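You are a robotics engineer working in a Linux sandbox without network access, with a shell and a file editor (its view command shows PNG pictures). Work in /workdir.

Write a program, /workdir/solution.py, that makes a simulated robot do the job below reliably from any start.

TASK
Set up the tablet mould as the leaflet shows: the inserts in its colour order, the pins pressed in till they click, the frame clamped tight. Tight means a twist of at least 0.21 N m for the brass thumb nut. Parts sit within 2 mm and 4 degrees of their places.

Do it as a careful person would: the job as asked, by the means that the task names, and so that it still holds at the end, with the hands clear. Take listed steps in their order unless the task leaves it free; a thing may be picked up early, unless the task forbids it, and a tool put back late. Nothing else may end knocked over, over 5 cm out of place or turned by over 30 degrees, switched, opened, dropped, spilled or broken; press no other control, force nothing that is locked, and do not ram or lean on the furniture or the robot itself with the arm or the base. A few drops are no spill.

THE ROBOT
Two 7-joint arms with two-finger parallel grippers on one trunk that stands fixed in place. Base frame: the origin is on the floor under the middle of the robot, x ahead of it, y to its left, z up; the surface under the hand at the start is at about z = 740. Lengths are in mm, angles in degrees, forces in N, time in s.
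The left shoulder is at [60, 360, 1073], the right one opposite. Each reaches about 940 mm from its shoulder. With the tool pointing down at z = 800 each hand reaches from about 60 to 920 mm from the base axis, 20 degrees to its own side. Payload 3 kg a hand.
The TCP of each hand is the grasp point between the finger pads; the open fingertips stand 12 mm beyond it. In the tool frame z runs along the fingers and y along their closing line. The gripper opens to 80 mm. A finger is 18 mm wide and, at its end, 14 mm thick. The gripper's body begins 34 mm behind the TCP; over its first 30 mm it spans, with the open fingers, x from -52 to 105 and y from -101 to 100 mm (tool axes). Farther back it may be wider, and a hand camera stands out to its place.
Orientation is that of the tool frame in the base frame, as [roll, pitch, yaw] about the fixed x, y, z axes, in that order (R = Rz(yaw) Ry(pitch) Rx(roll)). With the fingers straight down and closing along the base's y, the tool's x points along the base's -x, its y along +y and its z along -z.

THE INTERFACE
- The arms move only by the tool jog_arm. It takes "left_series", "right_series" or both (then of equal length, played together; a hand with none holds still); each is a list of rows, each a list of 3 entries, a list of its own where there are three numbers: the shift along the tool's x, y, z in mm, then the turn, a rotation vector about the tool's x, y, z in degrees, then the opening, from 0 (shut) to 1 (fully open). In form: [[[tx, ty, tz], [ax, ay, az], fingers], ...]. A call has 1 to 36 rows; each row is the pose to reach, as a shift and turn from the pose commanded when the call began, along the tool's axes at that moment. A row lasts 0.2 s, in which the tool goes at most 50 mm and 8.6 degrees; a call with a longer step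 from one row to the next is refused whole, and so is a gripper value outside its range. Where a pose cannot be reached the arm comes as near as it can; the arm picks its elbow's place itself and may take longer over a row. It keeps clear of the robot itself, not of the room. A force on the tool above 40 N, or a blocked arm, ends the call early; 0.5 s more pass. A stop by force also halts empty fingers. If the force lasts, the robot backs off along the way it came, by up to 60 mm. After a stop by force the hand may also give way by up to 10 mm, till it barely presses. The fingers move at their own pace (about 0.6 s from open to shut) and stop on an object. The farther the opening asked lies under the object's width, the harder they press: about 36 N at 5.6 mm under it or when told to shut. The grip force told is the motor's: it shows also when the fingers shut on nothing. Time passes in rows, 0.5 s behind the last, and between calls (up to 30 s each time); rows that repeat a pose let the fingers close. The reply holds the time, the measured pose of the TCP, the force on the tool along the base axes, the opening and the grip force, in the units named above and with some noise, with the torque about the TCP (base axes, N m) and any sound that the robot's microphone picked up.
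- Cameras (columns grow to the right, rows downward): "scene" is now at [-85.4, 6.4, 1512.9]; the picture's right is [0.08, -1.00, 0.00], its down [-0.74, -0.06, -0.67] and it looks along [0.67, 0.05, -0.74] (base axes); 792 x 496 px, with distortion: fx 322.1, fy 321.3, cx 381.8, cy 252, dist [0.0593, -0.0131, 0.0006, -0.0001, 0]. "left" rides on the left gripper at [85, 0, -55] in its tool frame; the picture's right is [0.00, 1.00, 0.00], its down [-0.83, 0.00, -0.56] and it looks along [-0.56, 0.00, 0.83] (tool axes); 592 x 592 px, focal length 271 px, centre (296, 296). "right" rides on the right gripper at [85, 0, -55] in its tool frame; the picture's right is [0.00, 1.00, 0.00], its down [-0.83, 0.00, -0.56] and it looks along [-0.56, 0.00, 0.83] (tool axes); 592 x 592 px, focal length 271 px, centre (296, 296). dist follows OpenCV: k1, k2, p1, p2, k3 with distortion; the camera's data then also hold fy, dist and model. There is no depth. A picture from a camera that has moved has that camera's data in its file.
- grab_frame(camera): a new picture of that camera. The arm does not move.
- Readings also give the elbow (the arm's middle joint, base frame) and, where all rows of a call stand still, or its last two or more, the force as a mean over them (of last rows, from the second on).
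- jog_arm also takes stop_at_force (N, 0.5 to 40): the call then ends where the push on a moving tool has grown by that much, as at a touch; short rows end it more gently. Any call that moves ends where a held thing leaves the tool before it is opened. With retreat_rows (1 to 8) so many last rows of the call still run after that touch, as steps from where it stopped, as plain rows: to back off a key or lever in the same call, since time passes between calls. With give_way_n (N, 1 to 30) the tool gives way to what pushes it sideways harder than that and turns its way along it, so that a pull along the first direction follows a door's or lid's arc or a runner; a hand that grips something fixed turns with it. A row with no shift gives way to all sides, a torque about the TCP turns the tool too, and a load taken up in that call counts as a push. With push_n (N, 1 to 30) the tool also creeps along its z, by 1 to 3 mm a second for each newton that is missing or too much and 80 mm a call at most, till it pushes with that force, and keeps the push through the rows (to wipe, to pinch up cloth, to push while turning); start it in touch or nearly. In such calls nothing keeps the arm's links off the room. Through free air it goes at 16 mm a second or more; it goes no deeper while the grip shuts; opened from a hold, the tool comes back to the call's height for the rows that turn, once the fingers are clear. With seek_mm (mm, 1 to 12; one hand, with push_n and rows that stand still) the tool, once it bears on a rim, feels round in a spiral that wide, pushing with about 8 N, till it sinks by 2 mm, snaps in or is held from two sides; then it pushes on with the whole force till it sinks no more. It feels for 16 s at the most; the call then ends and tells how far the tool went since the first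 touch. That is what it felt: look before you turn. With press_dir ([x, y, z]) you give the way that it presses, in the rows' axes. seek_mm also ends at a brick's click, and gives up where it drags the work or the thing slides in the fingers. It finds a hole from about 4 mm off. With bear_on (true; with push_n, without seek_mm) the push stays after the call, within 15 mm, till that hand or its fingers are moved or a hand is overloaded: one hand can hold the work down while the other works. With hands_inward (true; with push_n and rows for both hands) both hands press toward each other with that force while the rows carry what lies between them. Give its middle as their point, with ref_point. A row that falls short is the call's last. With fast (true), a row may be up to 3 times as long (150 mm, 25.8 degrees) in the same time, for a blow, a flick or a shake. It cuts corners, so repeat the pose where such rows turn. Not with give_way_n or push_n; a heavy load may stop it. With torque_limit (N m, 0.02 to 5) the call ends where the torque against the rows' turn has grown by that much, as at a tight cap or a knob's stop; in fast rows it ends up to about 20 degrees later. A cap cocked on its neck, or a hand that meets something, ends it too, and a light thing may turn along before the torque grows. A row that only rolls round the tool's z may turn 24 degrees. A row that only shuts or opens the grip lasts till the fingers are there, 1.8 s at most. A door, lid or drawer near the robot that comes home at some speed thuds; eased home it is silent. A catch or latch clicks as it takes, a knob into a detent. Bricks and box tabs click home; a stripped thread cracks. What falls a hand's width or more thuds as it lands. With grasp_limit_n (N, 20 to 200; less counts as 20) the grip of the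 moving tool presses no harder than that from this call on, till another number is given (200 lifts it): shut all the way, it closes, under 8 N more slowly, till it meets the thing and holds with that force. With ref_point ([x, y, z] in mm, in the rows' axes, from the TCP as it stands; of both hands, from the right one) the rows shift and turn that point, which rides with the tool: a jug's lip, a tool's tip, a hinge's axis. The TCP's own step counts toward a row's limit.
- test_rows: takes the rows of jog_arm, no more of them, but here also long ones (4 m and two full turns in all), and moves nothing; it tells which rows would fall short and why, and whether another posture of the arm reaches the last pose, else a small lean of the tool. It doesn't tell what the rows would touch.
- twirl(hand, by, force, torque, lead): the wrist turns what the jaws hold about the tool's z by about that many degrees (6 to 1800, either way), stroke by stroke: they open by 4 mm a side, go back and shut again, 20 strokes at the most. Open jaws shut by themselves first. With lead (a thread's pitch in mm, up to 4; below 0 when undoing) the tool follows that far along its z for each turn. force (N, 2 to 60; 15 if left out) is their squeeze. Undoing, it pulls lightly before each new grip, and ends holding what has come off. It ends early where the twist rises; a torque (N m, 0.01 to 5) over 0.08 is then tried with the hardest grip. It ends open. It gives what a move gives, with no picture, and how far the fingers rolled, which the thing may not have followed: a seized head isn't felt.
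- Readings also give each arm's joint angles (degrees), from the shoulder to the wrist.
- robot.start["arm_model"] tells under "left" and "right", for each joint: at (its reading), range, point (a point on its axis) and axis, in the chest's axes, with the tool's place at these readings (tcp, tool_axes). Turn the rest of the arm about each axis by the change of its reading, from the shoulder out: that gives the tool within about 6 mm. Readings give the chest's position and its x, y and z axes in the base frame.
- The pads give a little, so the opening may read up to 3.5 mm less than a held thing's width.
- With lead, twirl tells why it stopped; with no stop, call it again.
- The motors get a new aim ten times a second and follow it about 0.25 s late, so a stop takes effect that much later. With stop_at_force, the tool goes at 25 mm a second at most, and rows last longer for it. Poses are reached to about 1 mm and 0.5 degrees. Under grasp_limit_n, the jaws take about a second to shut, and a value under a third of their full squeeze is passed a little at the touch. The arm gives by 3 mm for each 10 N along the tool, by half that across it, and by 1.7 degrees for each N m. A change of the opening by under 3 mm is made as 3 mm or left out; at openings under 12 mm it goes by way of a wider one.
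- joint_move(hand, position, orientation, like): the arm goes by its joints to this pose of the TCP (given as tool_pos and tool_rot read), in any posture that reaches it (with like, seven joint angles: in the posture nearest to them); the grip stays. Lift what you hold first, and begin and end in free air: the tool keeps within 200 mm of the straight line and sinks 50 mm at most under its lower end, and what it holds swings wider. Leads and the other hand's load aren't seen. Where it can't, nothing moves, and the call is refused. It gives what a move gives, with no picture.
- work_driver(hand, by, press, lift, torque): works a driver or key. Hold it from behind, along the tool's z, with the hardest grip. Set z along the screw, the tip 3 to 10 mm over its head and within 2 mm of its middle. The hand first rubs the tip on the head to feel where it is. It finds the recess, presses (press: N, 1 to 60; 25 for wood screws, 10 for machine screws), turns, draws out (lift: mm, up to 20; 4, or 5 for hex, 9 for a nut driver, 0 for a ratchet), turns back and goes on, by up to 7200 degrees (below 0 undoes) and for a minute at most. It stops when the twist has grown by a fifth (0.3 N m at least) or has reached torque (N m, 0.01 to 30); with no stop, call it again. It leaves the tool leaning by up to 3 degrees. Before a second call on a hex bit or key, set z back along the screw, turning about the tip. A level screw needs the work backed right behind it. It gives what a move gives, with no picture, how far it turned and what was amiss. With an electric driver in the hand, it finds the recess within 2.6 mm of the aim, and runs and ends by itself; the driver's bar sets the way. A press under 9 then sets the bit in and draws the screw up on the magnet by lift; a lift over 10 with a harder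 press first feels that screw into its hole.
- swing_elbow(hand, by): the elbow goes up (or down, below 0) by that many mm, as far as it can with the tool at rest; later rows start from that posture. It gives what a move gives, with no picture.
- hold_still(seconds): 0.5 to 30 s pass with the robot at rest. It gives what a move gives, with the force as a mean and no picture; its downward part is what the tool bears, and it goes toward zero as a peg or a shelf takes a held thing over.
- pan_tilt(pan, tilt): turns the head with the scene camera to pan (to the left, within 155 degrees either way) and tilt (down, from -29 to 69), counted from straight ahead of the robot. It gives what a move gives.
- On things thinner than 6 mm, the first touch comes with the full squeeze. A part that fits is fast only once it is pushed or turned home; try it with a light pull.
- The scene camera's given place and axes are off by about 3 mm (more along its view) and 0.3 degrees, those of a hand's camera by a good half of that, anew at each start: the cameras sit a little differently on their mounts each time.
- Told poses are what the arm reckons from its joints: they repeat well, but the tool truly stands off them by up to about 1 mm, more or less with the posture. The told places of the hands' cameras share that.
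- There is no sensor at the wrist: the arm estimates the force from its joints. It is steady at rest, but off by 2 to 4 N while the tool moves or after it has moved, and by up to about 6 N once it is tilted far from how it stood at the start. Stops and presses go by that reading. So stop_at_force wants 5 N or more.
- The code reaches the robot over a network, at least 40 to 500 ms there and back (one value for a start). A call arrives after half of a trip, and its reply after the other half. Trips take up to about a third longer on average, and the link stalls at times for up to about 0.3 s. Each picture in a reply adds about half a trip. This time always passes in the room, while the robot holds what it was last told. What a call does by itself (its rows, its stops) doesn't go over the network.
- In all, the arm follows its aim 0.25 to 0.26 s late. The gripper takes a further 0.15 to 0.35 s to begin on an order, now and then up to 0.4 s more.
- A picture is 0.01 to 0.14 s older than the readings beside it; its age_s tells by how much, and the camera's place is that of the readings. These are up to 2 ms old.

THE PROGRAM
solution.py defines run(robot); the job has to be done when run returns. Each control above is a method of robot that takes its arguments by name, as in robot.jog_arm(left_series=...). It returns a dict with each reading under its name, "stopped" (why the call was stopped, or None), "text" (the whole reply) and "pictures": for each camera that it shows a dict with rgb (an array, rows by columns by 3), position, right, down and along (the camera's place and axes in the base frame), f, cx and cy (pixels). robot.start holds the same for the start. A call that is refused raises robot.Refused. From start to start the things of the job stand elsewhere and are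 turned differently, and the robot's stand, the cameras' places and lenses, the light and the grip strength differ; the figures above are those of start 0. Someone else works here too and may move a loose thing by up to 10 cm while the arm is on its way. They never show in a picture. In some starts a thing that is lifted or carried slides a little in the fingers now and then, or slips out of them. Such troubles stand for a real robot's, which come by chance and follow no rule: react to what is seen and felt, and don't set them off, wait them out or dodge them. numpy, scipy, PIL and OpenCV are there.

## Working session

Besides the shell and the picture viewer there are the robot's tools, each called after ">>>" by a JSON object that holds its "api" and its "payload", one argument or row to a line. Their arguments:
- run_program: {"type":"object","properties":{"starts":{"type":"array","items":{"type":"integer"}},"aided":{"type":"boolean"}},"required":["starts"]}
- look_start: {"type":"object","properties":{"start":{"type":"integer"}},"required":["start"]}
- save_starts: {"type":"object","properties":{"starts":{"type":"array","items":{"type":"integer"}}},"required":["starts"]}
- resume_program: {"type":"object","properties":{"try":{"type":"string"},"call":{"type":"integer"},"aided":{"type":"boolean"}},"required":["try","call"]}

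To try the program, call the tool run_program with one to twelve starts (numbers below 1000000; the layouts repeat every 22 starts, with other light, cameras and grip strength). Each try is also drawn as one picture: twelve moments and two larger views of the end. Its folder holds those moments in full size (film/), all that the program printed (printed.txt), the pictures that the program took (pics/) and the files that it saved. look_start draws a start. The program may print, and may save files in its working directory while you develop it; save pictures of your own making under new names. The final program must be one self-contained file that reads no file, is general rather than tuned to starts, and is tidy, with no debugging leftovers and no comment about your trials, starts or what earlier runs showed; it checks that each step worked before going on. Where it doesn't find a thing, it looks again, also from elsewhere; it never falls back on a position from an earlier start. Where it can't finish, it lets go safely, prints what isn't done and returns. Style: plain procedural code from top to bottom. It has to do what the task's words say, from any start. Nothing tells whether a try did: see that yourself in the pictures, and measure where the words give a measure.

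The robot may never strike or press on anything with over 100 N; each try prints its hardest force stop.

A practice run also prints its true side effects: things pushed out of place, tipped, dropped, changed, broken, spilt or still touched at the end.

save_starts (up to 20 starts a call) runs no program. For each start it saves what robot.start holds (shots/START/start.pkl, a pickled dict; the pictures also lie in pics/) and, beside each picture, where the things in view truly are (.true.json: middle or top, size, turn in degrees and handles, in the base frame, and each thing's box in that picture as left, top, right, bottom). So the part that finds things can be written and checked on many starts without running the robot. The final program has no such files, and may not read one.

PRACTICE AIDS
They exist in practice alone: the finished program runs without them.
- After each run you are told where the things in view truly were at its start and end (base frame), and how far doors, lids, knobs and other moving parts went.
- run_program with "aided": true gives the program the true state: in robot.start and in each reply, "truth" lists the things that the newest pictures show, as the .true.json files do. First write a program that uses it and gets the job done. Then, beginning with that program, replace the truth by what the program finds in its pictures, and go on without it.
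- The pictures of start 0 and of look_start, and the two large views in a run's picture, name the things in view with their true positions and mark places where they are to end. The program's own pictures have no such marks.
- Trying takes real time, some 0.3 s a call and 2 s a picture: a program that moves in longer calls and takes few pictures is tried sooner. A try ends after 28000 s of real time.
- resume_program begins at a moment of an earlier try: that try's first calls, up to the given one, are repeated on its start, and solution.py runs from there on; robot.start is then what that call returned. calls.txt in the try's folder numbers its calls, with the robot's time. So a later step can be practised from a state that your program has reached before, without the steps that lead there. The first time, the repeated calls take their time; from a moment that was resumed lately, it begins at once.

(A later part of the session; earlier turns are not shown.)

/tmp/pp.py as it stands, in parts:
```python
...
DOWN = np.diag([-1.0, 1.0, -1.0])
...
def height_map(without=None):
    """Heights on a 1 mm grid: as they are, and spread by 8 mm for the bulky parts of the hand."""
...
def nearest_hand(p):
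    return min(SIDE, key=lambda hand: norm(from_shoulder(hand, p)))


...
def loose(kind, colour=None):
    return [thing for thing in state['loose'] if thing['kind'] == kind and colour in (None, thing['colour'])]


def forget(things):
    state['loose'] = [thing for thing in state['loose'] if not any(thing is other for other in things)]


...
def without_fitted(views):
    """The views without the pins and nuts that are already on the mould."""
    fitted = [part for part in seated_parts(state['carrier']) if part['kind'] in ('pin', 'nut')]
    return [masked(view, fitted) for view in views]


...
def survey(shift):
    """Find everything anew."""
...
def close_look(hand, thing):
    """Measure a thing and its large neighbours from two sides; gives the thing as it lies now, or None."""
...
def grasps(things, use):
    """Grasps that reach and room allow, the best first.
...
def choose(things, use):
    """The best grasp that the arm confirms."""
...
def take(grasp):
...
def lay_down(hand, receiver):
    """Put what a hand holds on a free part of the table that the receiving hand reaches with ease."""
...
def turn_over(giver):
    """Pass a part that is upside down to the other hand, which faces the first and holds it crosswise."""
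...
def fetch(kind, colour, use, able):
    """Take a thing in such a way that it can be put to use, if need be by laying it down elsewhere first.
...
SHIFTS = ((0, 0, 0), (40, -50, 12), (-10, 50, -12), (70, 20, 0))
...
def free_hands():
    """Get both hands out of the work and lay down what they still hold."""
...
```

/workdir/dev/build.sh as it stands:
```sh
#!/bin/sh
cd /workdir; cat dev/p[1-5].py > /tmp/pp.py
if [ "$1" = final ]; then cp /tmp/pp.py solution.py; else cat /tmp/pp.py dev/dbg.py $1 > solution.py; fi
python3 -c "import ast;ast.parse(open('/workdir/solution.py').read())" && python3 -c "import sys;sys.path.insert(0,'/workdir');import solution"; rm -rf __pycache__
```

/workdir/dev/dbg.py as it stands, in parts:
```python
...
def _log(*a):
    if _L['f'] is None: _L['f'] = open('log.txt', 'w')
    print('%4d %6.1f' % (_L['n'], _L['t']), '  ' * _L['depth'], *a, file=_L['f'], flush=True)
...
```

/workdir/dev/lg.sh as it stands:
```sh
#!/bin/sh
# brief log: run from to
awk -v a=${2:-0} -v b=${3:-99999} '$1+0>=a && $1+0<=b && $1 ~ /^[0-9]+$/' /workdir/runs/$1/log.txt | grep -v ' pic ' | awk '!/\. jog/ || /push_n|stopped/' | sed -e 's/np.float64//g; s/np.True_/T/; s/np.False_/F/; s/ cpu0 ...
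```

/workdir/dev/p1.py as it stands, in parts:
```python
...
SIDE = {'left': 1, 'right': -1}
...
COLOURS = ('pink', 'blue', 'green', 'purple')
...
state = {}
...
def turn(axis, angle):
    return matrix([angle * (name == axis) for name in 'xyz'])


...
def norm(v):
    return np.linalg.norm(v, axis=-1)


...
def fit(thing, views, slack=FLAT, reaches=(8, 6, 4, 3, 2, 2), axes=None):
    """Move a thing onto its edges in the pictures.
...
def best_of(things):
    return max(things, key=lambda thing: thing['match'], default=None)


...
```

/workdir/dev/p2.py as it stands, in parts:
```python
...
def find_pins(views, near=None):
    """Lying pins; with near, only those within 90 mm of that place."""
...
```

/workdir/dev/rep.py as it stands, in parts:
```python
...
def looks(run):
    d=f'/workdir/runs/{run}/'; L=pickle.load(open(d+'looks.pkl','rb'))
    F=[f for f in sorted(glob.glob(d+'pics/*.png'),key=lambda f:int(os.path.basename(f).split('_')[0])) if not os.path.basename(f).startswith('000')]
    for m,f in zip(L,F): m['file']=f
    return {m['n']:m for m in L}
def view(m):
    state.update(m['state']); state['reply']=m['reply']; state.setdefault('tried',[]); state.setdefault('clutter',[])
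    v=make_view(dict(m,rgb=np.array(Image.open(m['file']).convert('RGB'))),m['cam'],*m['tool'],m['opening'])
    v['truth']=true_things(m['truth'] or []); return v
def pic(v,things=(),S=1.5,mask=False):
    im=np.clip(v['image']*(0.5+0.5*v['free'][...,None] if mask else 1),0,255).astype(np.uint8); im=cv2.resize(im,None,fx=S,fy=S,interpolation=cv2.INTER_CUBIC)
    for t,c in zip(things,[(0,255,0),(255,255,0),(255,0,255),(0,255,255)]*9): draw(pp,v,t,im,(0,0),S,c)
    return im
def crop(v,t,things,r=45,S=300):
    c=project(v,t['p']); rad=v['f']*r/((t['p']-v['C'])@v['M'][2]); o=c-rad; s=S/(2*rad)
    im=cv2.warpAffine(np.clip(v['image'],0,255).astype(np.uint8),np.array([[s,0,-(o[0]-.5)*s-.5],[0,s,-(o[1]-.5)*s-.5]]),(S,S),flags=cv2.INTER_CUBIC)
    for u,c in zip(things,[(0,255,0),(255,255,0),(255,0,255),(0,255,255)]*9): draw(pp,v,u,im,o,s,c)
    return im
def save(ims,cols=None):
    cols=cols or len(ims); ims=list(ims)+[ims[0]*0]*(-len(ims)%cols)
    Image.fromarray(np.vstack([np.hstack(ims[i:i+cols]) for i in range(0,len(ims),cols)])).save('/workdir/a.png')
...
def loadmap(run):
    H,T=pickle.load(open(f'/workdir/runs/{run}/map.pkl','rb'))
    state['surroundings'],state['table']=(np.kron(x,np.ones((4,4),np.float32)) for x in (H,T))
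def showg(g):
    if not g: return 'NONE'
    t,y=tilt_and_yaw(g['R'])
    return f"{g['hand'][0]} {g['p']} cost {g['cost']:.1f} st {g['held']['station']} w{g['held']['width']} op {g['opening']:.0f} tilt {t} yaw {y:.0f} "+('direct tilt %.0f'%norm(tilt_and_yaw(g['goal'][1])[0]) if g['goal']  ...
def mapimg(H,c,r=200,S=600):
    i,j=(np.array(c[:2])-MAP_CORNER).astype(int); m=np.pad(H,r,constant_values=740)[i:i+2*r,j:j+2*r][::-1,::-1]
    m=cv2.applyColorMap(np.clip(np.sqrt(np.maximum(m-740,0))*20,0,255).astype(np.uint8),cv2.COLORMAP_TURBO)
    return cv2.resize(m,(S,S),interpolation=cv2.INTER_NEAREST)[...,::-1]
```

```bash
cd /workdir; cat > /tmp/x1.py <<'EOF'


_rl = read_leaflet
class _Stop(Exception): pass
def read_leaflet():
    global LEANS, laying_lean
    if state['carrier']['p'][0] < 660: return _rl()
    _ll, _LE = laying_lean, LEANS
    cols = COLOURS if state['carrier']['p'][0] < 680 else COLOURS[::-1]
    for kind, colour, how in (('insert', cols[0], 'flip'), ('nut', 'brass', 'flip'), ('insert', cols[1], 'side'), ('nut', 'brass', 'side')):
        _log('TEST', kind, colour, how)
        try:
            t = min(loose(kind, colour), key=lambda t: norm(t['p'][:2] - [600, 0]))
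            t = close_look(nearest_hand(t['p']), t)
            if how == 'side': LEANS = (28,)
            g = choose([t], lambda h, held: None); LEANS = _LE
            take(g); h = g['hand']
            if how == 'flip':
                held = state['held'][h]; held['R'] = held['R'] @ turn('x', 180)
                h = turn_over(h)
                held = state['held'][h]; held['R'] = held['R'] @ turn('x', 180)
                laying_lean = lambda held: 0
            else: laying_lean = lambda held: -55
            lay_down(h, h); laying_lean = _ll
            keep = state['loose'][-1]
            others = [o for o in loose(kind, colour) if o is not keep]
            for o in others: o['colour'] = 'x'
            _log('RECOVER')
            h = fetch(kind, colour, lambda h, held: (0, np.array([550., 0, 900]), DOWN) if held['R'][2, 2] < -0.99 else None, list(SIDE))
            lay_down(h, h)
            for o in others: o['colour'] = colour
        except RuntimeError as e:
            laying_lean, LEANS = _ll, _LE
            _log('TEST FAILED', e); free_hands(); survey(SHIFTS[1])
    raise _Stop()
EOF
dev/build.sh /tmp/x1.py
```

```text
(no output)
```

>>> {"api": "run_program", "payload": {
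  "starts": [0,3,1,17],
  "aided": true
}}

```text
start 0: the program ran to its end; ended at 334 s after 225 calls; force stops 0; side effects: none; picture: runs/020_start0/film.png
truly, at the start (base frame, mm): aluminium mould carrier middle [674.0, 8.0, 767.0], turned -90.0 degrees; arched mould insert middle [687.0, 247.0, 749.0], turned 22.0 degrees; pointed mould insert middle [536.0, 347.0, 749.0], turned 179.0 degrees; oval mould insert middle [593.0, 233.0, 749.0], turned -86.0 degrees; oblong mould insert middle [740.0, 347.0, 749.0], turned -116.0 degrees; clamp frame middle [565.0, -5.0, 745.0], turned -90.0 degrees; core pin middle [488.0, 34.0, 746.0], turned 17.0 degrees; core pin middle [836.0, -213.0, 746.0], turned 60.0 degrees; core pin middle [685.0, -368.0, 746.0], turned -90.0 degrees; core pin middle [509.0, -49.0, 751.0], turned -161.0 degrees; brass thumb nut middle [755.0, -269.0, 748.0], turned 48.0 degrees; brass thumb nut middle [780.0, -98.0, 748.0], turned 117.0 degrees; pin block middle [570.0, -285.0, 750.0], turned -90.0 degrees; wax macaron middle [580.0, -445.0, 750.0], turned -90.0 degrees; tablet mould leaflet middle [929.0, 45.0, 873.0], turned -84.0 degrees; wax heart middle [681.0, -450.0, 749.0], turned -78.0 degrees
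truly, at the end (base frame, mm): aluminium mould carrier middle [674.0, 8.0, 767.0], turned -90.0 degrees; arched mould insert middle [711.0, 260.0, 749.0], turned -121.0 degrees; pointed mould insert middle [561.0, 320.0, 749.0], turned 90.0 degrees; oval mould insert middle [593.0, 233.0, 749.0], turned -86.0 degrees; oblong mould insert middle [740.0, 347.0, 749.0], turned -116.0 degrees; clamp frame middle [565.0, -5.0, 745.0], turned -90.0 degrees; core pin middle [488.0, 34.0, 746.0], turned 17.0 degrees; core pin middle [836.0, -213.0, 746.0], turned 60.0 degrees; core pin middle [685.0, -368.0, 746.0], turned -90.0 degrees; core pin middle [509.0, -49.0, 751.0], turned -161.0 degrees; brass thumb nut middle [692.0, -233.0, 748.0], turned 42.0 degrees; brass thumb nut middle [770.0, -363.0, 748.0], turned -160.0 degrees; wax macaron middle [580.0, -445.0, 750.0], turned -90.0 degrees; pin block middle [570.0, -285.0, 750.0], turned -90.0 degrees; pink gift box right front ear middle [554.0, -568.0, 741.0], turned to -0.0 degrees (shut 90.0, open 0.0); wax heart middle [681.0, -450.0, 749.0], turned -78.0 degrees
truly, parts that move: pink gift box right front ear turns from 90 (shut) to 0 (open) degrees: -0 at the start, -0 to -0 on the way, -0 at the end; pink gift box right side turns from 90 (shut) to 0 (open) degrees: 0 at the start, 0 to 0 on the way, 0 at the end; pink gift box inner wall turns from 90 (shut) to 0 (open) degrees: 0 at the start, 0 to 0 on the way, 0 at the end; pink gift box left front ear turns from 90 (shut) to 0 (open) degrees: -0 at the start, -0 to -0 on the way, -0 at the end
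Traceback (most recent call last):
  File "solution.py", line 2016, in run
    try: _run(_Robot(robot))
         ~~~~^^^^^^^^^^^^^^^
  File "solution.py", line 1897, in run
    attempt(read_leaflet)
    ~~~~~~~^^^^^^^^^^^^^^
  File "solution.py", line 1862, in attempt
    return step(*arguments)
  File "solution.py", line 2054, in read_leaflet
    raise _Stop()
<run_path>._Stop

t 333.9 calls 225 pics 44

start 3: the program ran to its end; ended at 439 s after 296 calls; force stops 0; side effects: none; picture: runs/020_start3/film.png
truly, at the start (base frame, mm): aluminium mould carrier middle [686.0, 37.0, 767.0], turned -88.0 degrees; arched mould insert middle [682.0, 326.0, 749.0], turned -79.0 degrees; pointed mould insert middle [596.0, 415.0, 749.0], turned 97.0 degrees; oval mould insert middle [545.0, 320.0, 749.0], turned 104.0 degrees; oblong mould insert middle [771.0, 363.0, 749.0], turned 2.0 degrees; clamp frame middle [550.0, 48.0, 745.0], turned -92.0 degrees; core pin middle [807.0, -370.0, 746.0], turned 144.0 degrees; core pin middle [730.0, -286.0, 746.0], turned -173.0 degrees; core pin middle [618.0, -181.0, 746.0], turned 163.0 degrees; core pin middle [745.0, -199.0, 746.0], turned 68.0 degrees; brass thumb nut middle [798.0, -183.0, 748.0], turned -154.0 degrees; brass thumb nut middle [688.0, -202.0, 748.0], turned -139.0 degrees; pin block middle [570.0, -235.0, 750.0], turned -90.0 degrees; wax macaron middle [580.0, -395.0, 750.0], turned -90.0 degrees; wax heart middle [681.0, -400.0, 749.0], turned -78.0 degrees; pink gift box inner wall middle [650.0, -474.0, 741.0], turned to 0.0 degrees (shut 90.0, open 0.0)
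truly, at the end (base frame, mm): aluminium mould carrier middle [686.0, 37.0, 767.0], turned -88.0 degrees; arched mould insert middle [682.0, 326.0, 749.0], turned -79.0 degrees; pointed mould insert middle [596.0, 415.0, 749.0], turned 97.0 degrees; oval mould insert middle [560.0, 291.0, 749.0], turned -1.0 degrees; oblong mould insert middle [799.0, 381.0, 749.0], turned -90.0 degrees; clamp frame middle [550.0, 48.0, 745.0], turned -92.0 degrees; core pin middle [807.0, -370.0, 746.0], turned 144.0 degrees; core pin middle [730.0, -286.0, 746.0], turned -173.0 degrees; core pin middle [618.0, -181.0, 746.0], turned 163.0 degrees; core pin middle [745.0, -199.0, 746.0], turned 68.0 degrees; brass thumb nut middle [770.0, 259.0, 748.0], turned 23.0 degrees; brass thumb nut middle [650.0, -312.0, 748.0], turned -41.0 degrees; wax heart middle [681.0, -400.0, 749.0], turned -78.0 degrees; pin block middle [570.0, -235.0, 750.0], turned -90.0 degrees; wax macaron middle [580.0, -395.0, 750.0], turned -90.0 degrees; pink gift box inner wall middle [650.0, -474.0, 741.0], turned to 0.0 degrees (shut 90.0, open 0.0)
truly, parts that move: pink gift box inner wall turns from 90 (shut) to 0 (open) degrees: 0 at the start, 0 to 0 on the way, 0 at the end; pink gift box right front ear turns from 90 (shut) to 0 (open) degrees: -0 at the start, -0 to -0 on the way, -0 at the end; pink gift box right side turns from 90 (shut) to 0 (open) degrees: 0 at the start, 0 to 0 on the way, 0 at the end; pink gift box right back ear turns from 90 (shut) to 0 (open) degrees: 0 at the start, 0 to 0 on the way, 0 at the end; pink gift box wall top turns from 90 (shut) to 0 (open) degrees: -0 at the start, -0 to -0 on the way, -0 at the end
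Traceback (most recent call last):
  File "solution.py", line 2016, in run
    try: _run(_Robot(robot))
         ~~~~^^^^^^^^^^^^^^^
  File "solution.py", line 1897, in run
    attempt(read_leaflet)
    ~~~~~~~^^^^^^^^^^^^^^
  File "solution.py", line 1862, in attempt
    return step(*arguments)
  File "solution.py", line 2054, in read_leaflet
    raise _Stop()
<run_path>._Stop

t 438.6 calls 296 pics 48

start 1: the program ran to its end; ended at 747 s after 394 calls; force stops 0; side effects: none; picture: runs/020_start1/film.png
truly, at the start (base frame, mm): aluminium mould carrier middle [589.0, 56.0, 767.0], turned -91.0 degrees; arched mould insert middle [499.0, 313.0, 749.0], turned 178.0 degrees; pointed mould insert middle [451.0, 464.0, 749.0], turned 159.0 degrees; oval mould insert middle [577.0, 357.0, 749.0], turned 165.0 degrees; oblong mould insert middle [693.0, 334.0, 749.0], turned -178.0 degrees; clamp frame middle [462.0, 54.0, 745.0], turned -91.0 degrees; core pin middle [473.0, -142.0, 746.0], turned -90.0 degrees; core pin middle [677.0, -98.0, 746.0], turned 92.0 degrees; core pin middle [695.0, -171.0, 746.0], turned -91.0 degrees; core pin middle [572.0, -276.0, 746.0], turned -126.0 degrees; brass thumb nut middle [560.0, -201.0, 748.0], turned 19.0 degrees; brass thumb nut middle [693.0, -266.0, 748.0], turned -74.0 degrees; pin block middle [470.0, -235.0, 750.0], turned -90.0 degrees; wax macaron middle [480.0, -395.0, 750.0], turned -90.0 degrees; wax heart middle [581.0, -400.0, 749.0], turned -78.0 degrees; pink gift box inner wall middle [550.0, -474.0, 741.0], turned to 0.0 degrees (shut 90.0, open 0.0)
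truly, at the end (base frame, mm): aluminium mould carrier middle [589.0, 56.0, 767.0], turned -91.0 degrees; arched mould insert middle [591.0, 158.0, 763.0], turned -91.0 degrees; pointed mould insert middle [590.0, 90.0, 763.0], turned -91.0 degrees; oval mould insert middle [589.0, 22.0, 763.0], turned -91.0 degrees; oblong mould insert middle [587.0, -46.0, 763.0], turned -91.0 degrees; clamp frame middle [462.0, 54.0, 745.0], turned -91.0 degrees; core pin middle [607.0, 22.0, 772.0], turned -60.0 degrees; core pin middle [677.0, -98.0, 746.0], turned 92.0 degrees; core pin middle [608.0, 89.0, 772.0], turned -76.0 degrees; core pin middle [609.0, 158.0, 772.0], turned -66.0 degrees; brass thumb nut middle [560.0, -201.0, 748.0], turned 19.0 degrees; brass thumb nut middle [693.0, -266.0, 748.0], turned -74.0 degrees; pink gift box right front ear middle [454.0, -518.0, 741.0], turned to -0.0 degrees (shut 90.0, open 0.0); pink gift box right side middle [454.0, -598.0, 741.0], turned to 0.0 degrees (shut 90.0, open 0.0); wax macaron middle [480.0, -395.0, 750.0], turned -90.0 degrees; pink gift box wall top middle [550.0, -497.0, 741.0], turned to -0.0 degrees (shut 90.0, open 0.0)
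truly, parts that move: pink gift box inner wall turns from 90 (shut) to 0 (open) degrees: 0 at the start, 0 to 0 on the way, 0 at the end; pink gift box right front ear turns from 90 (shut) to 0 (open) degrees: -0 at the start, -0 to -0 on the way, -0 at the end; pink gift box right side turns from 90 (shut) to 0 (open) degrees: 0 at the start, 0 to 0 on the way, 0 at the end; pink gift box wall top turns from 90 (shut) to 0 (open) degrees: -0 at the start, -0 to -0 on the way, -0 at the end
Trouble: there is no way to take the red pin
Trouble: there is no way to take the red pin
Trouble: there is no way to take the red pin
Trouble: there is no way to take the red pin
Trouble: there is no way to take the red pin
Trouble: there is no way to take the red pin
Not done: the pins, the frame, the nuts
t 747.1 calls 394 pics 97

start 17: the program ran to its end; ended at 1432 s after 566 calls; force stops 0; side effects: none; picture: runs/020_start17/film.png
truly, at the start (base frame, mm): aluminium mould carrier middle [640.0, 45.0, 767.0], turned -90.0 degrees; arched mould insert middle [512.0, 323.0, 749.0], turned -80.0 degrees; pointed mould insert middle [698.0, 298.0, 749.0], turned -157.0 degrees; oval mould insert middle [682.0, 406.0, 749.0], turned -38.0 degrees; oblong mould insert middle [573.0, 432.0, 749.0], turned 156.0 degrees; clamp frame middle [522.0, 80.0, 745.0], turned -92.0 degrees; core pin middle [653.0, -219.0, 746.0], turned -116.0 degrees; core pin middle [588.0, -311.0, 746.0], turned -170.0 degrees; core pin middle [457.0, -8.0, 746.0], turned -161.0 degrees; core pin middle [721.0, -90.0, 746.0], turned 171.0 degrees; brass thumb nut middle [709.0, -170.0, 748.0], turned 14.0 degrees; brass thumb nut middle [826.0, -257.0, 748.0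], turned 124.0 degrees; pin block middle [520.0, -235.0, 750.0], turned -90.0 degrees; wax macaron middle [530.0, -395.0, 750.0], turned -90.0 degrees; wax heart middle [631.0, -400.0, 749.0], turned -78.0 degrees; pink gift box inner wall middle [600.0, -474.0, 741.0], turned to 0.0 degrees (shut 90.0, open 0.0)
truly, at the end (base frame, mm): aluminium mould carrier middle [638.0, 45.0, 767.0], turned -90.0 degrees; arched mould insert middle [638.0, 147.0, 763.0], turned -90.0 degrees; pointed mould insert middle [638.0, 78.0, 763.0], turned -90.0 degrees; oval mould insert middle [638.0, 11.0, 763.0], turned -90.0 degrees; oblong mould insert middle [638.0, -57.0, 763.0], turned -89.0 degrees; clamp frame middle [638.0, 44.0, 777.0], turned -90.0 degrees; core pin middle [656.0, 11.0, 772.0], turned -85.0 degrees; core pin middle [656.0, 147.0, 772.0], turned -46.0 degrees; core pin middle [656.0, -57.0, 772.0], turned 123.0 degrees; core pin middle [656.0, 79.0, 772.0], turned -56.0 degrees; brass thumb nut middle [638.0, 196.0, 790.0], turned 33.0 degrees; brass thumb nut middle [638.0, -106.0, 790.0], turned 65.0 degrees; pink gift box right front ear middle [504.0, -518.0, 741.0], turned to -0.0 degrees (shut 90.0, open 0.0); pink gift box right side middle [504.0, -598.0, 741.0], turned to 0.0 degrees (shut 90.0, open 0.0); wax macaron middle [530.0, -395.0, 750.0], turned -90.0 degrees; pink gift box wall top middle [600.0, -497.0, 741.0], turned to -0.0 degrees (shut 90.0, open 0.0)
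truly, parts that move: pink gift box inner wall turns from 90 (shut) to 0 (open) degrees: 0 at the start, 0 to 0 on the way, 0 at the end; pink gift box right front ear turns from 90 (shut) to 0 (open) degrees: -0 at the start, -0 to -0 on the way, -0 at the end; pink gift box right side turns from 90 (shut) to 0 (open) degrees: 0 at the start, 0 to 0 on the way, 0 at the end; pink gift box wall top turns from 90 (shut) to 0 (open) degrees: -0 at the start, -0 to -0 on the way, -0 at the end; pink gift box left front ear turns from 90 (shut) to 0 (open) degrees: -0 at the start, -0 to -0 on the way, -0 at the end
Trouble: the left hand was stopped: stopped in row 4 (left hand): the held thing left the tool; the commanded pose is now the measured one
Trouble: the green insert has moved
Trouble: a nut does not come tight
The mould is set up: pink, blue, green, purple
t 1432.0 calls 566 pics 118
```

```bash
cd /workdir; for r in 020_start0 020_start3; do W=135 dev/lg.sh $r 10 | grep "TEST\|RECOVER\|= close_look\|choose\|!!\|turn_over\|test_rows\|stopped" | sed 's/ERR.*tilt/tilt/'; echo; done | cut -d' ' -f2,4-; grep "!!\|twi \|= tighten\|inspect nut\|seek_mm': 4" runs/020_start17/log.txt | sed 's/  */ /g; s/{.hand.*force.: 25}//; s/the [a-z]* tool went since the first touch/went/' | cut -c1-190
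```

```text
16 TEST insert pink flip
23 = close_look insert[686.7 246.9 749. ] h112 s0 m0.96 tilt0
24 = choose left [686.7 246.9 760. ] cost 25.1 st [-0. 0. 9.] op 68 tilt 0 yaw -68 RELAY
31 turn_over 
50 RECOVER
57 = close_look insert[ 771.5 -370.2 749.2] h88 s0 m0.98 T180 tilt180
58 = choose right [ 771.5 -370.2 760.2] cost 25.4 st [ 0. -0. -9.] op 68 tilt 0 yaw 88 RELAY
65 turn_over 
90 = close_look insert[709.5 259.2 749.2] h-29 s0 m0.96 tilt0
91 = choose left [709.5 259.2 760.2] cost 4.6 st [-0. -0. 9.] op 80 tilt 0 yaw -119 direct
104 TEST nut brass flip
111 = close_look nut[780.2 -97.8 748. ] h-4 s0 m0.87 tilt0
112 = choose right [780.2 -97.8 756. ] cost 25.4 st [-0. -0. 8.] op 44 tilt 0 yaw 26 RELAY
119 turn_over 
125 !! turn_over RuntimeError('the brass nut has turned in the fingers')
125 TEST FAILED the brass nut has turned in the fingers
144 TEST insert blue side
151 = close_look insert[536.4 347.7 748.8] h-91 s0 m0.95 tilt0
152 = choose left [536.4 348.4 762.7] cost 32.6 st [-0. -0. 9.] op 68 tilt 28 yaw -91 RELAY
166 RECOVER
172 = close_look insert[559.7 325.5 776.7] h-121 s90 m0.88 T90 tilt90
173 = choose left [559.7 326.2 808.5] cost 32.5 st [37. 0. 0.] op 68 tilt 28 yaw -90 RELAY
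192 = close_look insert[562.2 320. 748.9] h-180 s0 m0.94 tilt0
193 = choose left [562.2 320. 759.9] cost 0.5 st [0. 0. 9.] op 68 tilt 0 yaw 0 direct
206 TEST nut brass side
213 = close_look nut[ 754.7 -268.9 748. ] h2 s0 m0.88 tilt0
214 = choose right [ 754.1 -269.1 758.8] cost 32.3 st [0. 0. 8.] op 44 tilt 28 yaw 17 RELAY
216 !! take RuntimeError('the brass nut has moved')
216 TEST FAILED the brass nut has moved

16 TEST insert purple flip
23 = close_look insert[771.2 363. 749. ] h92 s-0 m0.94 tilt0
24 = choose left [771.2 363. 760. ] cost 25.4 st [ 0. -0. 9.] op 68 tilt 0 yaw -88 RELAY
31 turn_over 
50 RECOVER
57 = close_look insert[ 651.2 -280.6 749.1] h88 s-0 m0.90 T180 tilt180
58 = choose right [ 651.2 -280.6 760.1] cost 25.4 st [-0. -0. -9.] op 68 tilt 0 yaw 88 RELAY
66 turn_over 
93 = close_look insert[800.4 379.5 749. ] h2 s-0 m0.92 tilt0
94 = choose left [800.4 379.5 760. ] cost 0.5 st [0. 0. 9.] op 68 tilt 0 yaw 2 direct
109 TEST nut brass flip
116 = close_look nut[ 688.4 -201.3 748.1] h3 s0 m0.87 tilt0
117 = choose right [ 688.4 -201.3 756.1] cost 25.0 st [0. 0. 8.] op 44 tilt 0 yaw 63 RELAY
125 turn_over 
132 !! turn_over RuntimeError('the brass nut has turned in the fingers')
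132 TEST FAILED the brass nut has turned in the fingers
151 TEST insert green side
158 = close_look insert[545. 319.6 749.1] h-166 s0 m0.94 tilt0
159 = choose left [544.3 319.4 762.9] cost 32.7 st [0. 0. 9.] op 68 tilt 28 yaw 14 RELAY
168 test_rows left hand would fall short: row 5, 6 (row 5: joint 2, 7 at its end (1 is at the shoulder); short by 8.0 mm and 24.
174 RECOVER
180 = close_look insert[563.1 287.2 776.9] h156 s90 m0.91 T90 tilt90
181 = choose left [563.7 286.9 808.8] cost 32.3 st [37. 0. 0.] op 68 tilt 28 yaw -30 RELAY
204 = close_look insert[553.5 289.5 749. ] h178 s0 m0.95 tilt0
205 = choose left [553.5 289.5 760. ] cost 0.5 st [-0. -0. 9.] op 68 tilt 0 yaw -2 direct
218 TEST nut brass side
225 = close_look nut[ 798.3 -181.5 748.1] h-7 s0 m0.86 tilt0
226 = choose right [ 798.2 -182.2 758.9] cost 32.3 st [-0. -0. 8.] op 44 tilt 28 yaw 83 RELAY
239 RECOVER
245 = close_look nut[ 672.8 -228.7 747.9] h-4 s-0 m0.88 T180 tilt180
246 = choose right [ 672.8 -228.7 754.9] cost 25.0 st [-0. -0. -8.] op 44 tilt 0 yaw 56 RELAY
255 turn_over 
282 = close_look nut[ 643.4 -305.5 748. ] h3 s0 m0.87 tilt0
283 = choose right [ 643.4 -305.5 756. ] cost 0.0 st [-0. 0. 8.] op 44 tilt 0 yaw 48 direct

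 40 65.5 !! set_insert RuntimeError('the left hand was stopped: stopped in row 4 (left hand): the held thing left the tool; the commanded pose is now the measured one')
 108 174.3 !! take RuntimeError('the green insert has moved')
 108 174.3 !! set_insert RuntimeError('the green insert has moved')
 220 364.8 . jog l 6 [656.5 148. 788.7] y-59.5 t31.5 F [-2.5 -1.1 2.9] w 14.4 {'push_n': 25, 'seek_mm': 4} {'went': [0.8, -0.4, -13.7], 'heard': 'snap'} stopped in row 6 (left hand): it sank
 264 437.0 . jog l 6 [657.5 78.9 790.4] y-60.0 t32.4 F [-1.9 -1. 1.1] w 14.1 {'push_n': 25, 'seek_mm': 4} {'went': [0.2, 0.2, -10.7], 'heard': 'snap'} stopped in row 6 (left hand): it sank a
 310 515.6 . jog l 6 [658. 9.1 790.5] y-75.7 t27.7 F [ 0.3 -2. -1.1] w 14.4 {'push_n': 25, 'seek_mm': 4} {'went': [0.0, -0.6, -16.0], 'heard': 'snap'} stopped in row 6 (left hand): it sank a
 374 625.8 . jog r 6 [657.7 -59.6 789.9] y69.5 t30.5 F [ 0. -0.3 -0.8] w 14.4 {'push_n': 25, 'seek_mm': 4} {'went': [0.1, 0.0, -14.0], 'heard': 'snap'} stopped in row 6 (right hand): it sank
 459 818.8 . twi l 0 [638.8 195.4 804.3] y-90.0 t0.5 F [-0.4 -2. 0.3] w 42.2  {'fingers rolled': 900.0, 'strokes': 7} Tz 0.02
 460 880.7 . twi l 0 [638.2 195.8 803.1] y-91.0 t0.4 F [-1.9 -2.2 -1.2] w 42.2  {'fingers rolled': 900.0, 'strokes': 7} Tz 0.01
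 467 888.2 = inspect nut[638.5 195.1 791.1] h0 s0 m0.78 ERR[-0.5 -0.9 0.1] dy61.1 tilt0 cpu0.2
 492 988.4 . twi r 0 [ 639. -107.2 803.2] y59.8 t0.8 F [-0.4 0.2 -0.6] w 41.4  {'fingers rolled': 900.0, 'strokes': 7} Tz 0.21
 493 1050.3 . twi r 0 [ 639.2 -106.8 799.5] y59.2 t1.7 F [-0.8 1.1 -1.9] w 41.4  {'fingers rolled': 900.0, 'strokes': 7} Tz 0.08
 500 1057.2 = inspect nut[ 639.6 -106.3 791.7] h0 s0 m0.77 ERR[ 0.6 -0.3 0.7] dy-40.5 tilt0 cpu0.2
 506 1104.8 . twi r 0 [ 639.1 -107. 799.8] y-9.6 t0.6 F [-0.4 0.5 -0.2] w 41.4  {'fingers rolled': 438.0, 'strokes': 5} the twist at the wrist rose to the torque asked for Tz 0.07
 507 1106.2 = tighten 438.0 cpu0.9
 514 1178.6 . twi l 0 [637.4 195.8 799.6] y164.7 t0.5 F [ 0.2 -2.6 1.1] w 42.5  {'fingers rolled': 900.0, 'strokes': 7} Tz -0.19
 515 1245.6 . twi l 0 [637. 197.5 801.2] y-79.1 t0.6 F [ 0.5 -3.5 0.9] w 42.5  {'fingers rolled': 600.0, 'strokes': 7} Tz -0.04
 516 1247.0 !! tighten RuntimeError('a nut does not come tight')
 531 1288.8 . twi l 0 [637.5 195.9 799.2] y-77.5 t0.4 F [-1.1 -1.8 0.4] w 42.5  {'fingers rolled': 57.0, 'strokes': 2} the twist at the wrist rose to the torque asked for Tz -0.13
 532 1290.1 = tighten 57.0 cpu0.2
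 539 1317.8 . twi r 0 [ 638. -106.7 799.9] y26.6 t0.4 F [-0.1 -0.3 -0.2] w 41.4  {'fingers rolled': 46.0, 'strokes': 2} the twist at the wrist rose to the torque asked for Tz 0.15
 540 1319.1 = tighten 46.0 cpu0.2
 546 1367.4 . twi l 0 [637.8 196. 799.4] y-114.0 t0.1 F [-0.1 -3.3 -0.5] w 42.5  {'fingers rolled': 263.0, 'strokes': 5} the twist at the wrist rose to the torque asked for Tz -0.1
 547 1368.8 = tighten 263.0 cpu0.3
 555 1399.8 . twi r 0 [ 637.1 -107.4 800.9] y26.2 t0.3 F [ 0. 0. -0.5] w 41.4  {'fingers rolled': 46.0, 'strokes': 2} the twist at the wrist rose to the torque asked for Tz 0.2
 556 1401.1 = tighten 46.0 cpu0.8
 563 1426.6 . twi l 0 [637.3 195.7 799.4] y-40.4 t0.1 F [-1.5 -0.5 0.4] w 42.5  {'fingers rolled': 22.0, 'strokes': 2} the twist at the wrist rose to the torque asked for Tz 0.0
 564 1428.0 = tighten 22.0 cpu0.2
```

```bash
cd /workdir; cat > /tmp/v.py <<'EOF'
exec(open('/workdir/dev/rep.py').read())
for run in ('020_start17','019_start3'):
    L=looks(run)
    for n,m in L.items():
        N=[u for u in m['truth'] or [] if 'thumb nut' in u['name'] and 785<u['centre'][2]<800]
        if N: print(run,n,m['cam'],m['callers'][2:5][-2:],[(u['centre'][1:],u['yaw']) for u in N])
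print(N)
L=looks('020_start0'); m=L[216]; v=view(m); t=min(loose('nut'),key=lambda t:norm(t['p']-m['tool'][0]))
s=fit(t,[v],(5,5,.7,.3,.3,5)); print(s['match'],s['p'],t['p']); save([crop(v,t,[t],r=60,S=400),cv2.resize(pic(v,[t],1,True),(400,400))])
EOF
python3 /tmp/v.py; grep -n -A12 "twirl" runs/020_start17/calls.txt | tail -5 | cut -c1-300;  W=160 dev/lg.sh 020_start1 300 330
```

```text
020_start17 464 left ['inspect', 'g'] [([196.0, 791.0], 29.0)]
020_start17 467 left ['inspect', 'g'] [([196.0, 791.0], 29.0)]
020_start17 471 right ['close_look', 'g'] [([196.0, 791.0], 29.0)]
020_start17 474 right ['close_look', 'g'] [([196.0, 791.0], 29.0)]
020_start17 477 right ['g', 'fetch'] [([196.0, 791.0], 29.0)]
020_start17 488 right ['g', 'start_nut'] [([196.0, 791.0], 29.0)]
020_start17 497 right ['inspect', 'g'] [([196.0, 791.0], 29.0), ([-106.0, 791.0], 131.0)]
020_start17 500 right ['inspect', 'g'] [([196.0, 791.0], 29.0), ([-106.0, 791.0], 131.0)]
020_start17 502 right ['g', 'nut_step'] [([196.0, 791.0], 29.0), ([-106.0, 791.0], 131.0)]
020_start17 510 left ['g', 'nut_step'] [([195.0, 791.0], 28.0), ([-107.0, 790.0], 64.0)]
020_start17 520 left ['survey', 'g'] [([196.0, 790.0], 33.0), ([-106.0, 790.0], 64.0)]
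020_start17 521 right ['survey', 'g'] [([196.0, 790.0], 33.0), ([-106.0, 790.0], 64.0)]
020_start17 524 left ['survey', 'g'] [([196.0, 790.0], 33.0), ([-106.0, 790.0], 64.0)]
020_start17 525 right ['survey', 'g'] [([196.0, 790.0], 33.0), ([-106.0, 790.0], 64.0)]
020_start17 528 left ['g', 'nut_step'] [([196.0, 790.0], 33.0), ([-106.0, 790.0], 64.0)]
020_start17 535 right ['g', 'nut_step'] [([196.0, 790.0], 33.0), ([-106.0, 790.0], 64.0)]
020_start17 543 left ['g', 'nut_step'] [([196.0, 790.0], 33.0), ([-106.0, 790.0], 64.0)]
020_start17 550 right ['g', 'nut_step'] [([196.0, 790.0], 33.0), ([-106.0, 790.0], 64.0)]
020_start17 559 left ['g', 'nut_step'] [([196.0, 790.0], 33.0), ([-106.0, 790.0], 65.0)]
019_start3 503 right ['close_look', 'g'] [([188.0, 791.0], -59.0)]
019_start3 506 right ['close_look', 'g'] [([188.0, 791.0], -59.0)]
019_start3 509 right ['g', 'fetch'] [([188.0, 791.0], -59.0)]
019_start3 518 right ['g', 'start_nut'] [([188.0, 791.0], -59.0)]
019_start3 527 right ['g', 'nut_step'] [([188.0, 791.0], -60.0), ([-114.0, 791.0], -105.0)]
019_start3 534 left ['g', 'nut_step'] [([188.0, 791.0], -60.0), ([-114.0, 790.0], 142.0)]
019_start3 541 right ['g', 'nut_step'] [([188.0, 790.0], -122.0), ([-114.0, 790.0], 142.0)]
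[{'name': 'brass thumb nut', 'centre': [679.0, 188.0, 790.0], 'size': [28.0, 27.0, 16.0], 'yaw': -122.0, 'tilt': 0, 'foot_top_z': [782.0, 798.0]}, {'name': 'brass thumb nut', 'centre': [692.0, -114.0, 790.0], 'size': [28.0, 27.0, 16.0], 'yaw': 142.0, 'tilt': 0, 'foot_top_z': [782.0, 798.0]}]
0.009633542 [ 754.7 -268.9  748. ] [ 754.7 -268.9  748. ]
562-562 1413.1 s jog_arm
563:563 1426.6 s twirl
564-564 1428.0 s jog_arm
565-565 1429.2 s jog_arm
566-566 1432.0 s jog_arm
 300 529.6 = measure_hold ('pin[606.7 22.5 827.3] h-126 s-90 m0.84 ERR[0.7 0.5 0.3] tilt2', array([ 9.8, -0. , 19.8]))
 300 529.6 = locate (True, 'carrier[589.4 55.4 751. ] h-1 s0 m0.84 ERR[ 0.4 -0.6 0. ] dy-0.1 tilt0', '0.79')
 300 529.6 = line_up [606.7 21.8 794.1]
 302 536.3 . jog l 6 [607.3 21.9 794. ] y-70.8 t27.6 F [-0.3 1.8 -1.6] w 14.0 {'push_n': 25, 'seek_mm': 4} {'went': [0.4, -0.5, -11.6], 'heard': 'snap'}  6 (lef
 304 539.1 press_pin (2,)
 310 545.4 = inspect pin[607.3 21.2 770.3] h-33 s-90 m0.72 ERR[ 0.3 -0.8 -1.7] tilt1
 310 545.4 = locate (True, 'carrier[588.6 55.4 751. ] h-1 s0 m0.82 ERR[-0.4 -0.6 0. ] dy-0.1 tilt0', '0.80')
 310 545.4 set_pin 
 312 554.0 joints [99.0, 36.0, -116.0, 157.5, 44.3, 49.3, -54.8] [1.6, -19.7, -26.2, 159.9, -13.5, 39.0, -12.7]
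 312 554.0 . joi l 0 [400.7 500.8 938.8] y0.0 t0.3 F [ 0.3 0.3 -0.1] w 80.0 {'hand': 'left', 'position': [400.8, 500.3, 938.9], 'orientation': [180, 0, 180], 'l
 312 554.0 close_look ('right', 'pin[677.8 -97.3 745.9] h92 s-3 m0.82 ERR[ 0.8 0.7 -0.1] tilt84')
 318 565.0 = locate (True, 'carrier[589.5 54.8 751. ] h-1 s0 m0.90 ERR[ 0.5 -1.2 0. ] dy-0.1 tilt0', '0.90')
 318 565.0 = close_look pin[678.1 -98.6 746. ] h91 s-5 m0.92 ERR[ 1.1 -0.6 0. ] tilt84
 318 565.0 = choose NONE cpu3.3
 318 565.0 clear_around 
 318 565.0 !! clear_around RuntimeError('there is no way to take the red pin')
 318 565.0 !! set_pin RuntimeError('there is no way to take the red pin')
 318 565.0 free_hands 
 318 565.0 survey ((40, -50, 12),)
 326 579.9 = survey {'left': array([ 0.4, 0.9, -1.8]), 'right': array([-2.1, -0.6, 1.5])}
 326 579.9 set_pin 
 326 579.9 close_look ('right', 'pin[675.9 -98.4 746. ] h97 s-4 m0.85 ERR[-1.1 -0.4 -0. ] tilt84')
```

View /workdir/a.png

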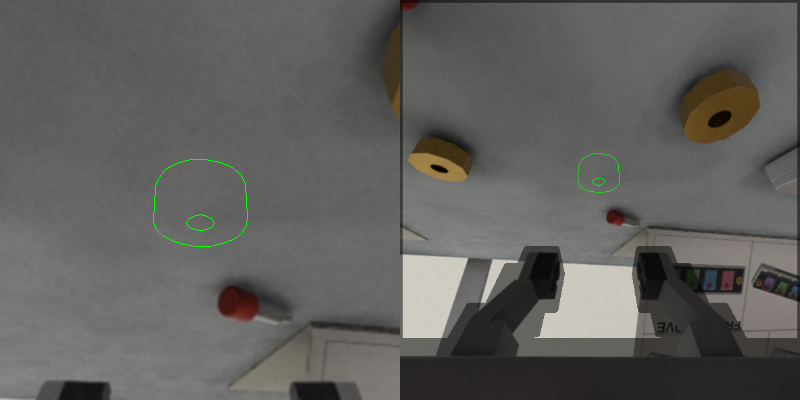

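```bash
cd /workdir; cat > /tmp/v.py <<'EOF'
exec(open('/workdir/dev/rep.py').read())
L=looks('020_start1'); ns=[n for n in L if 312<n<=318]; vs=[view(L[n]) for n in ns]; loadmap('020_start1')
pin=best_of(find_pins(without_fitted(vs),np.array([678,-98,746]))); forget(loose('pin')); state['loose'].append(pin)
room=height_map(pin)
print([showg(g) for g in itertools.islice(grasps([pin],lambda h,held:None),3)])
H=room[0].copy(); print([H[x-300,-98+700] for x in range(700,840,10)])
save([mapimg(height_map()[0],pin['p']),cv2.resize(pic(vs[0],[pin],1),(600,600))])
EOF
python3 /tmp/v.py
```

```text
[]
[np.float32(740.0), np.float32(740.0), np.float32(740.0), np.float32(752.0), np.float32(788.0), np.float32(812.0), np.float32(848.0), np.float32(872.0), np.float32(908.0), np.float32(932.0), np.float32(968.0), np.float32(992.0), np.float32(1015.0), np.float32(1015.0)]
```

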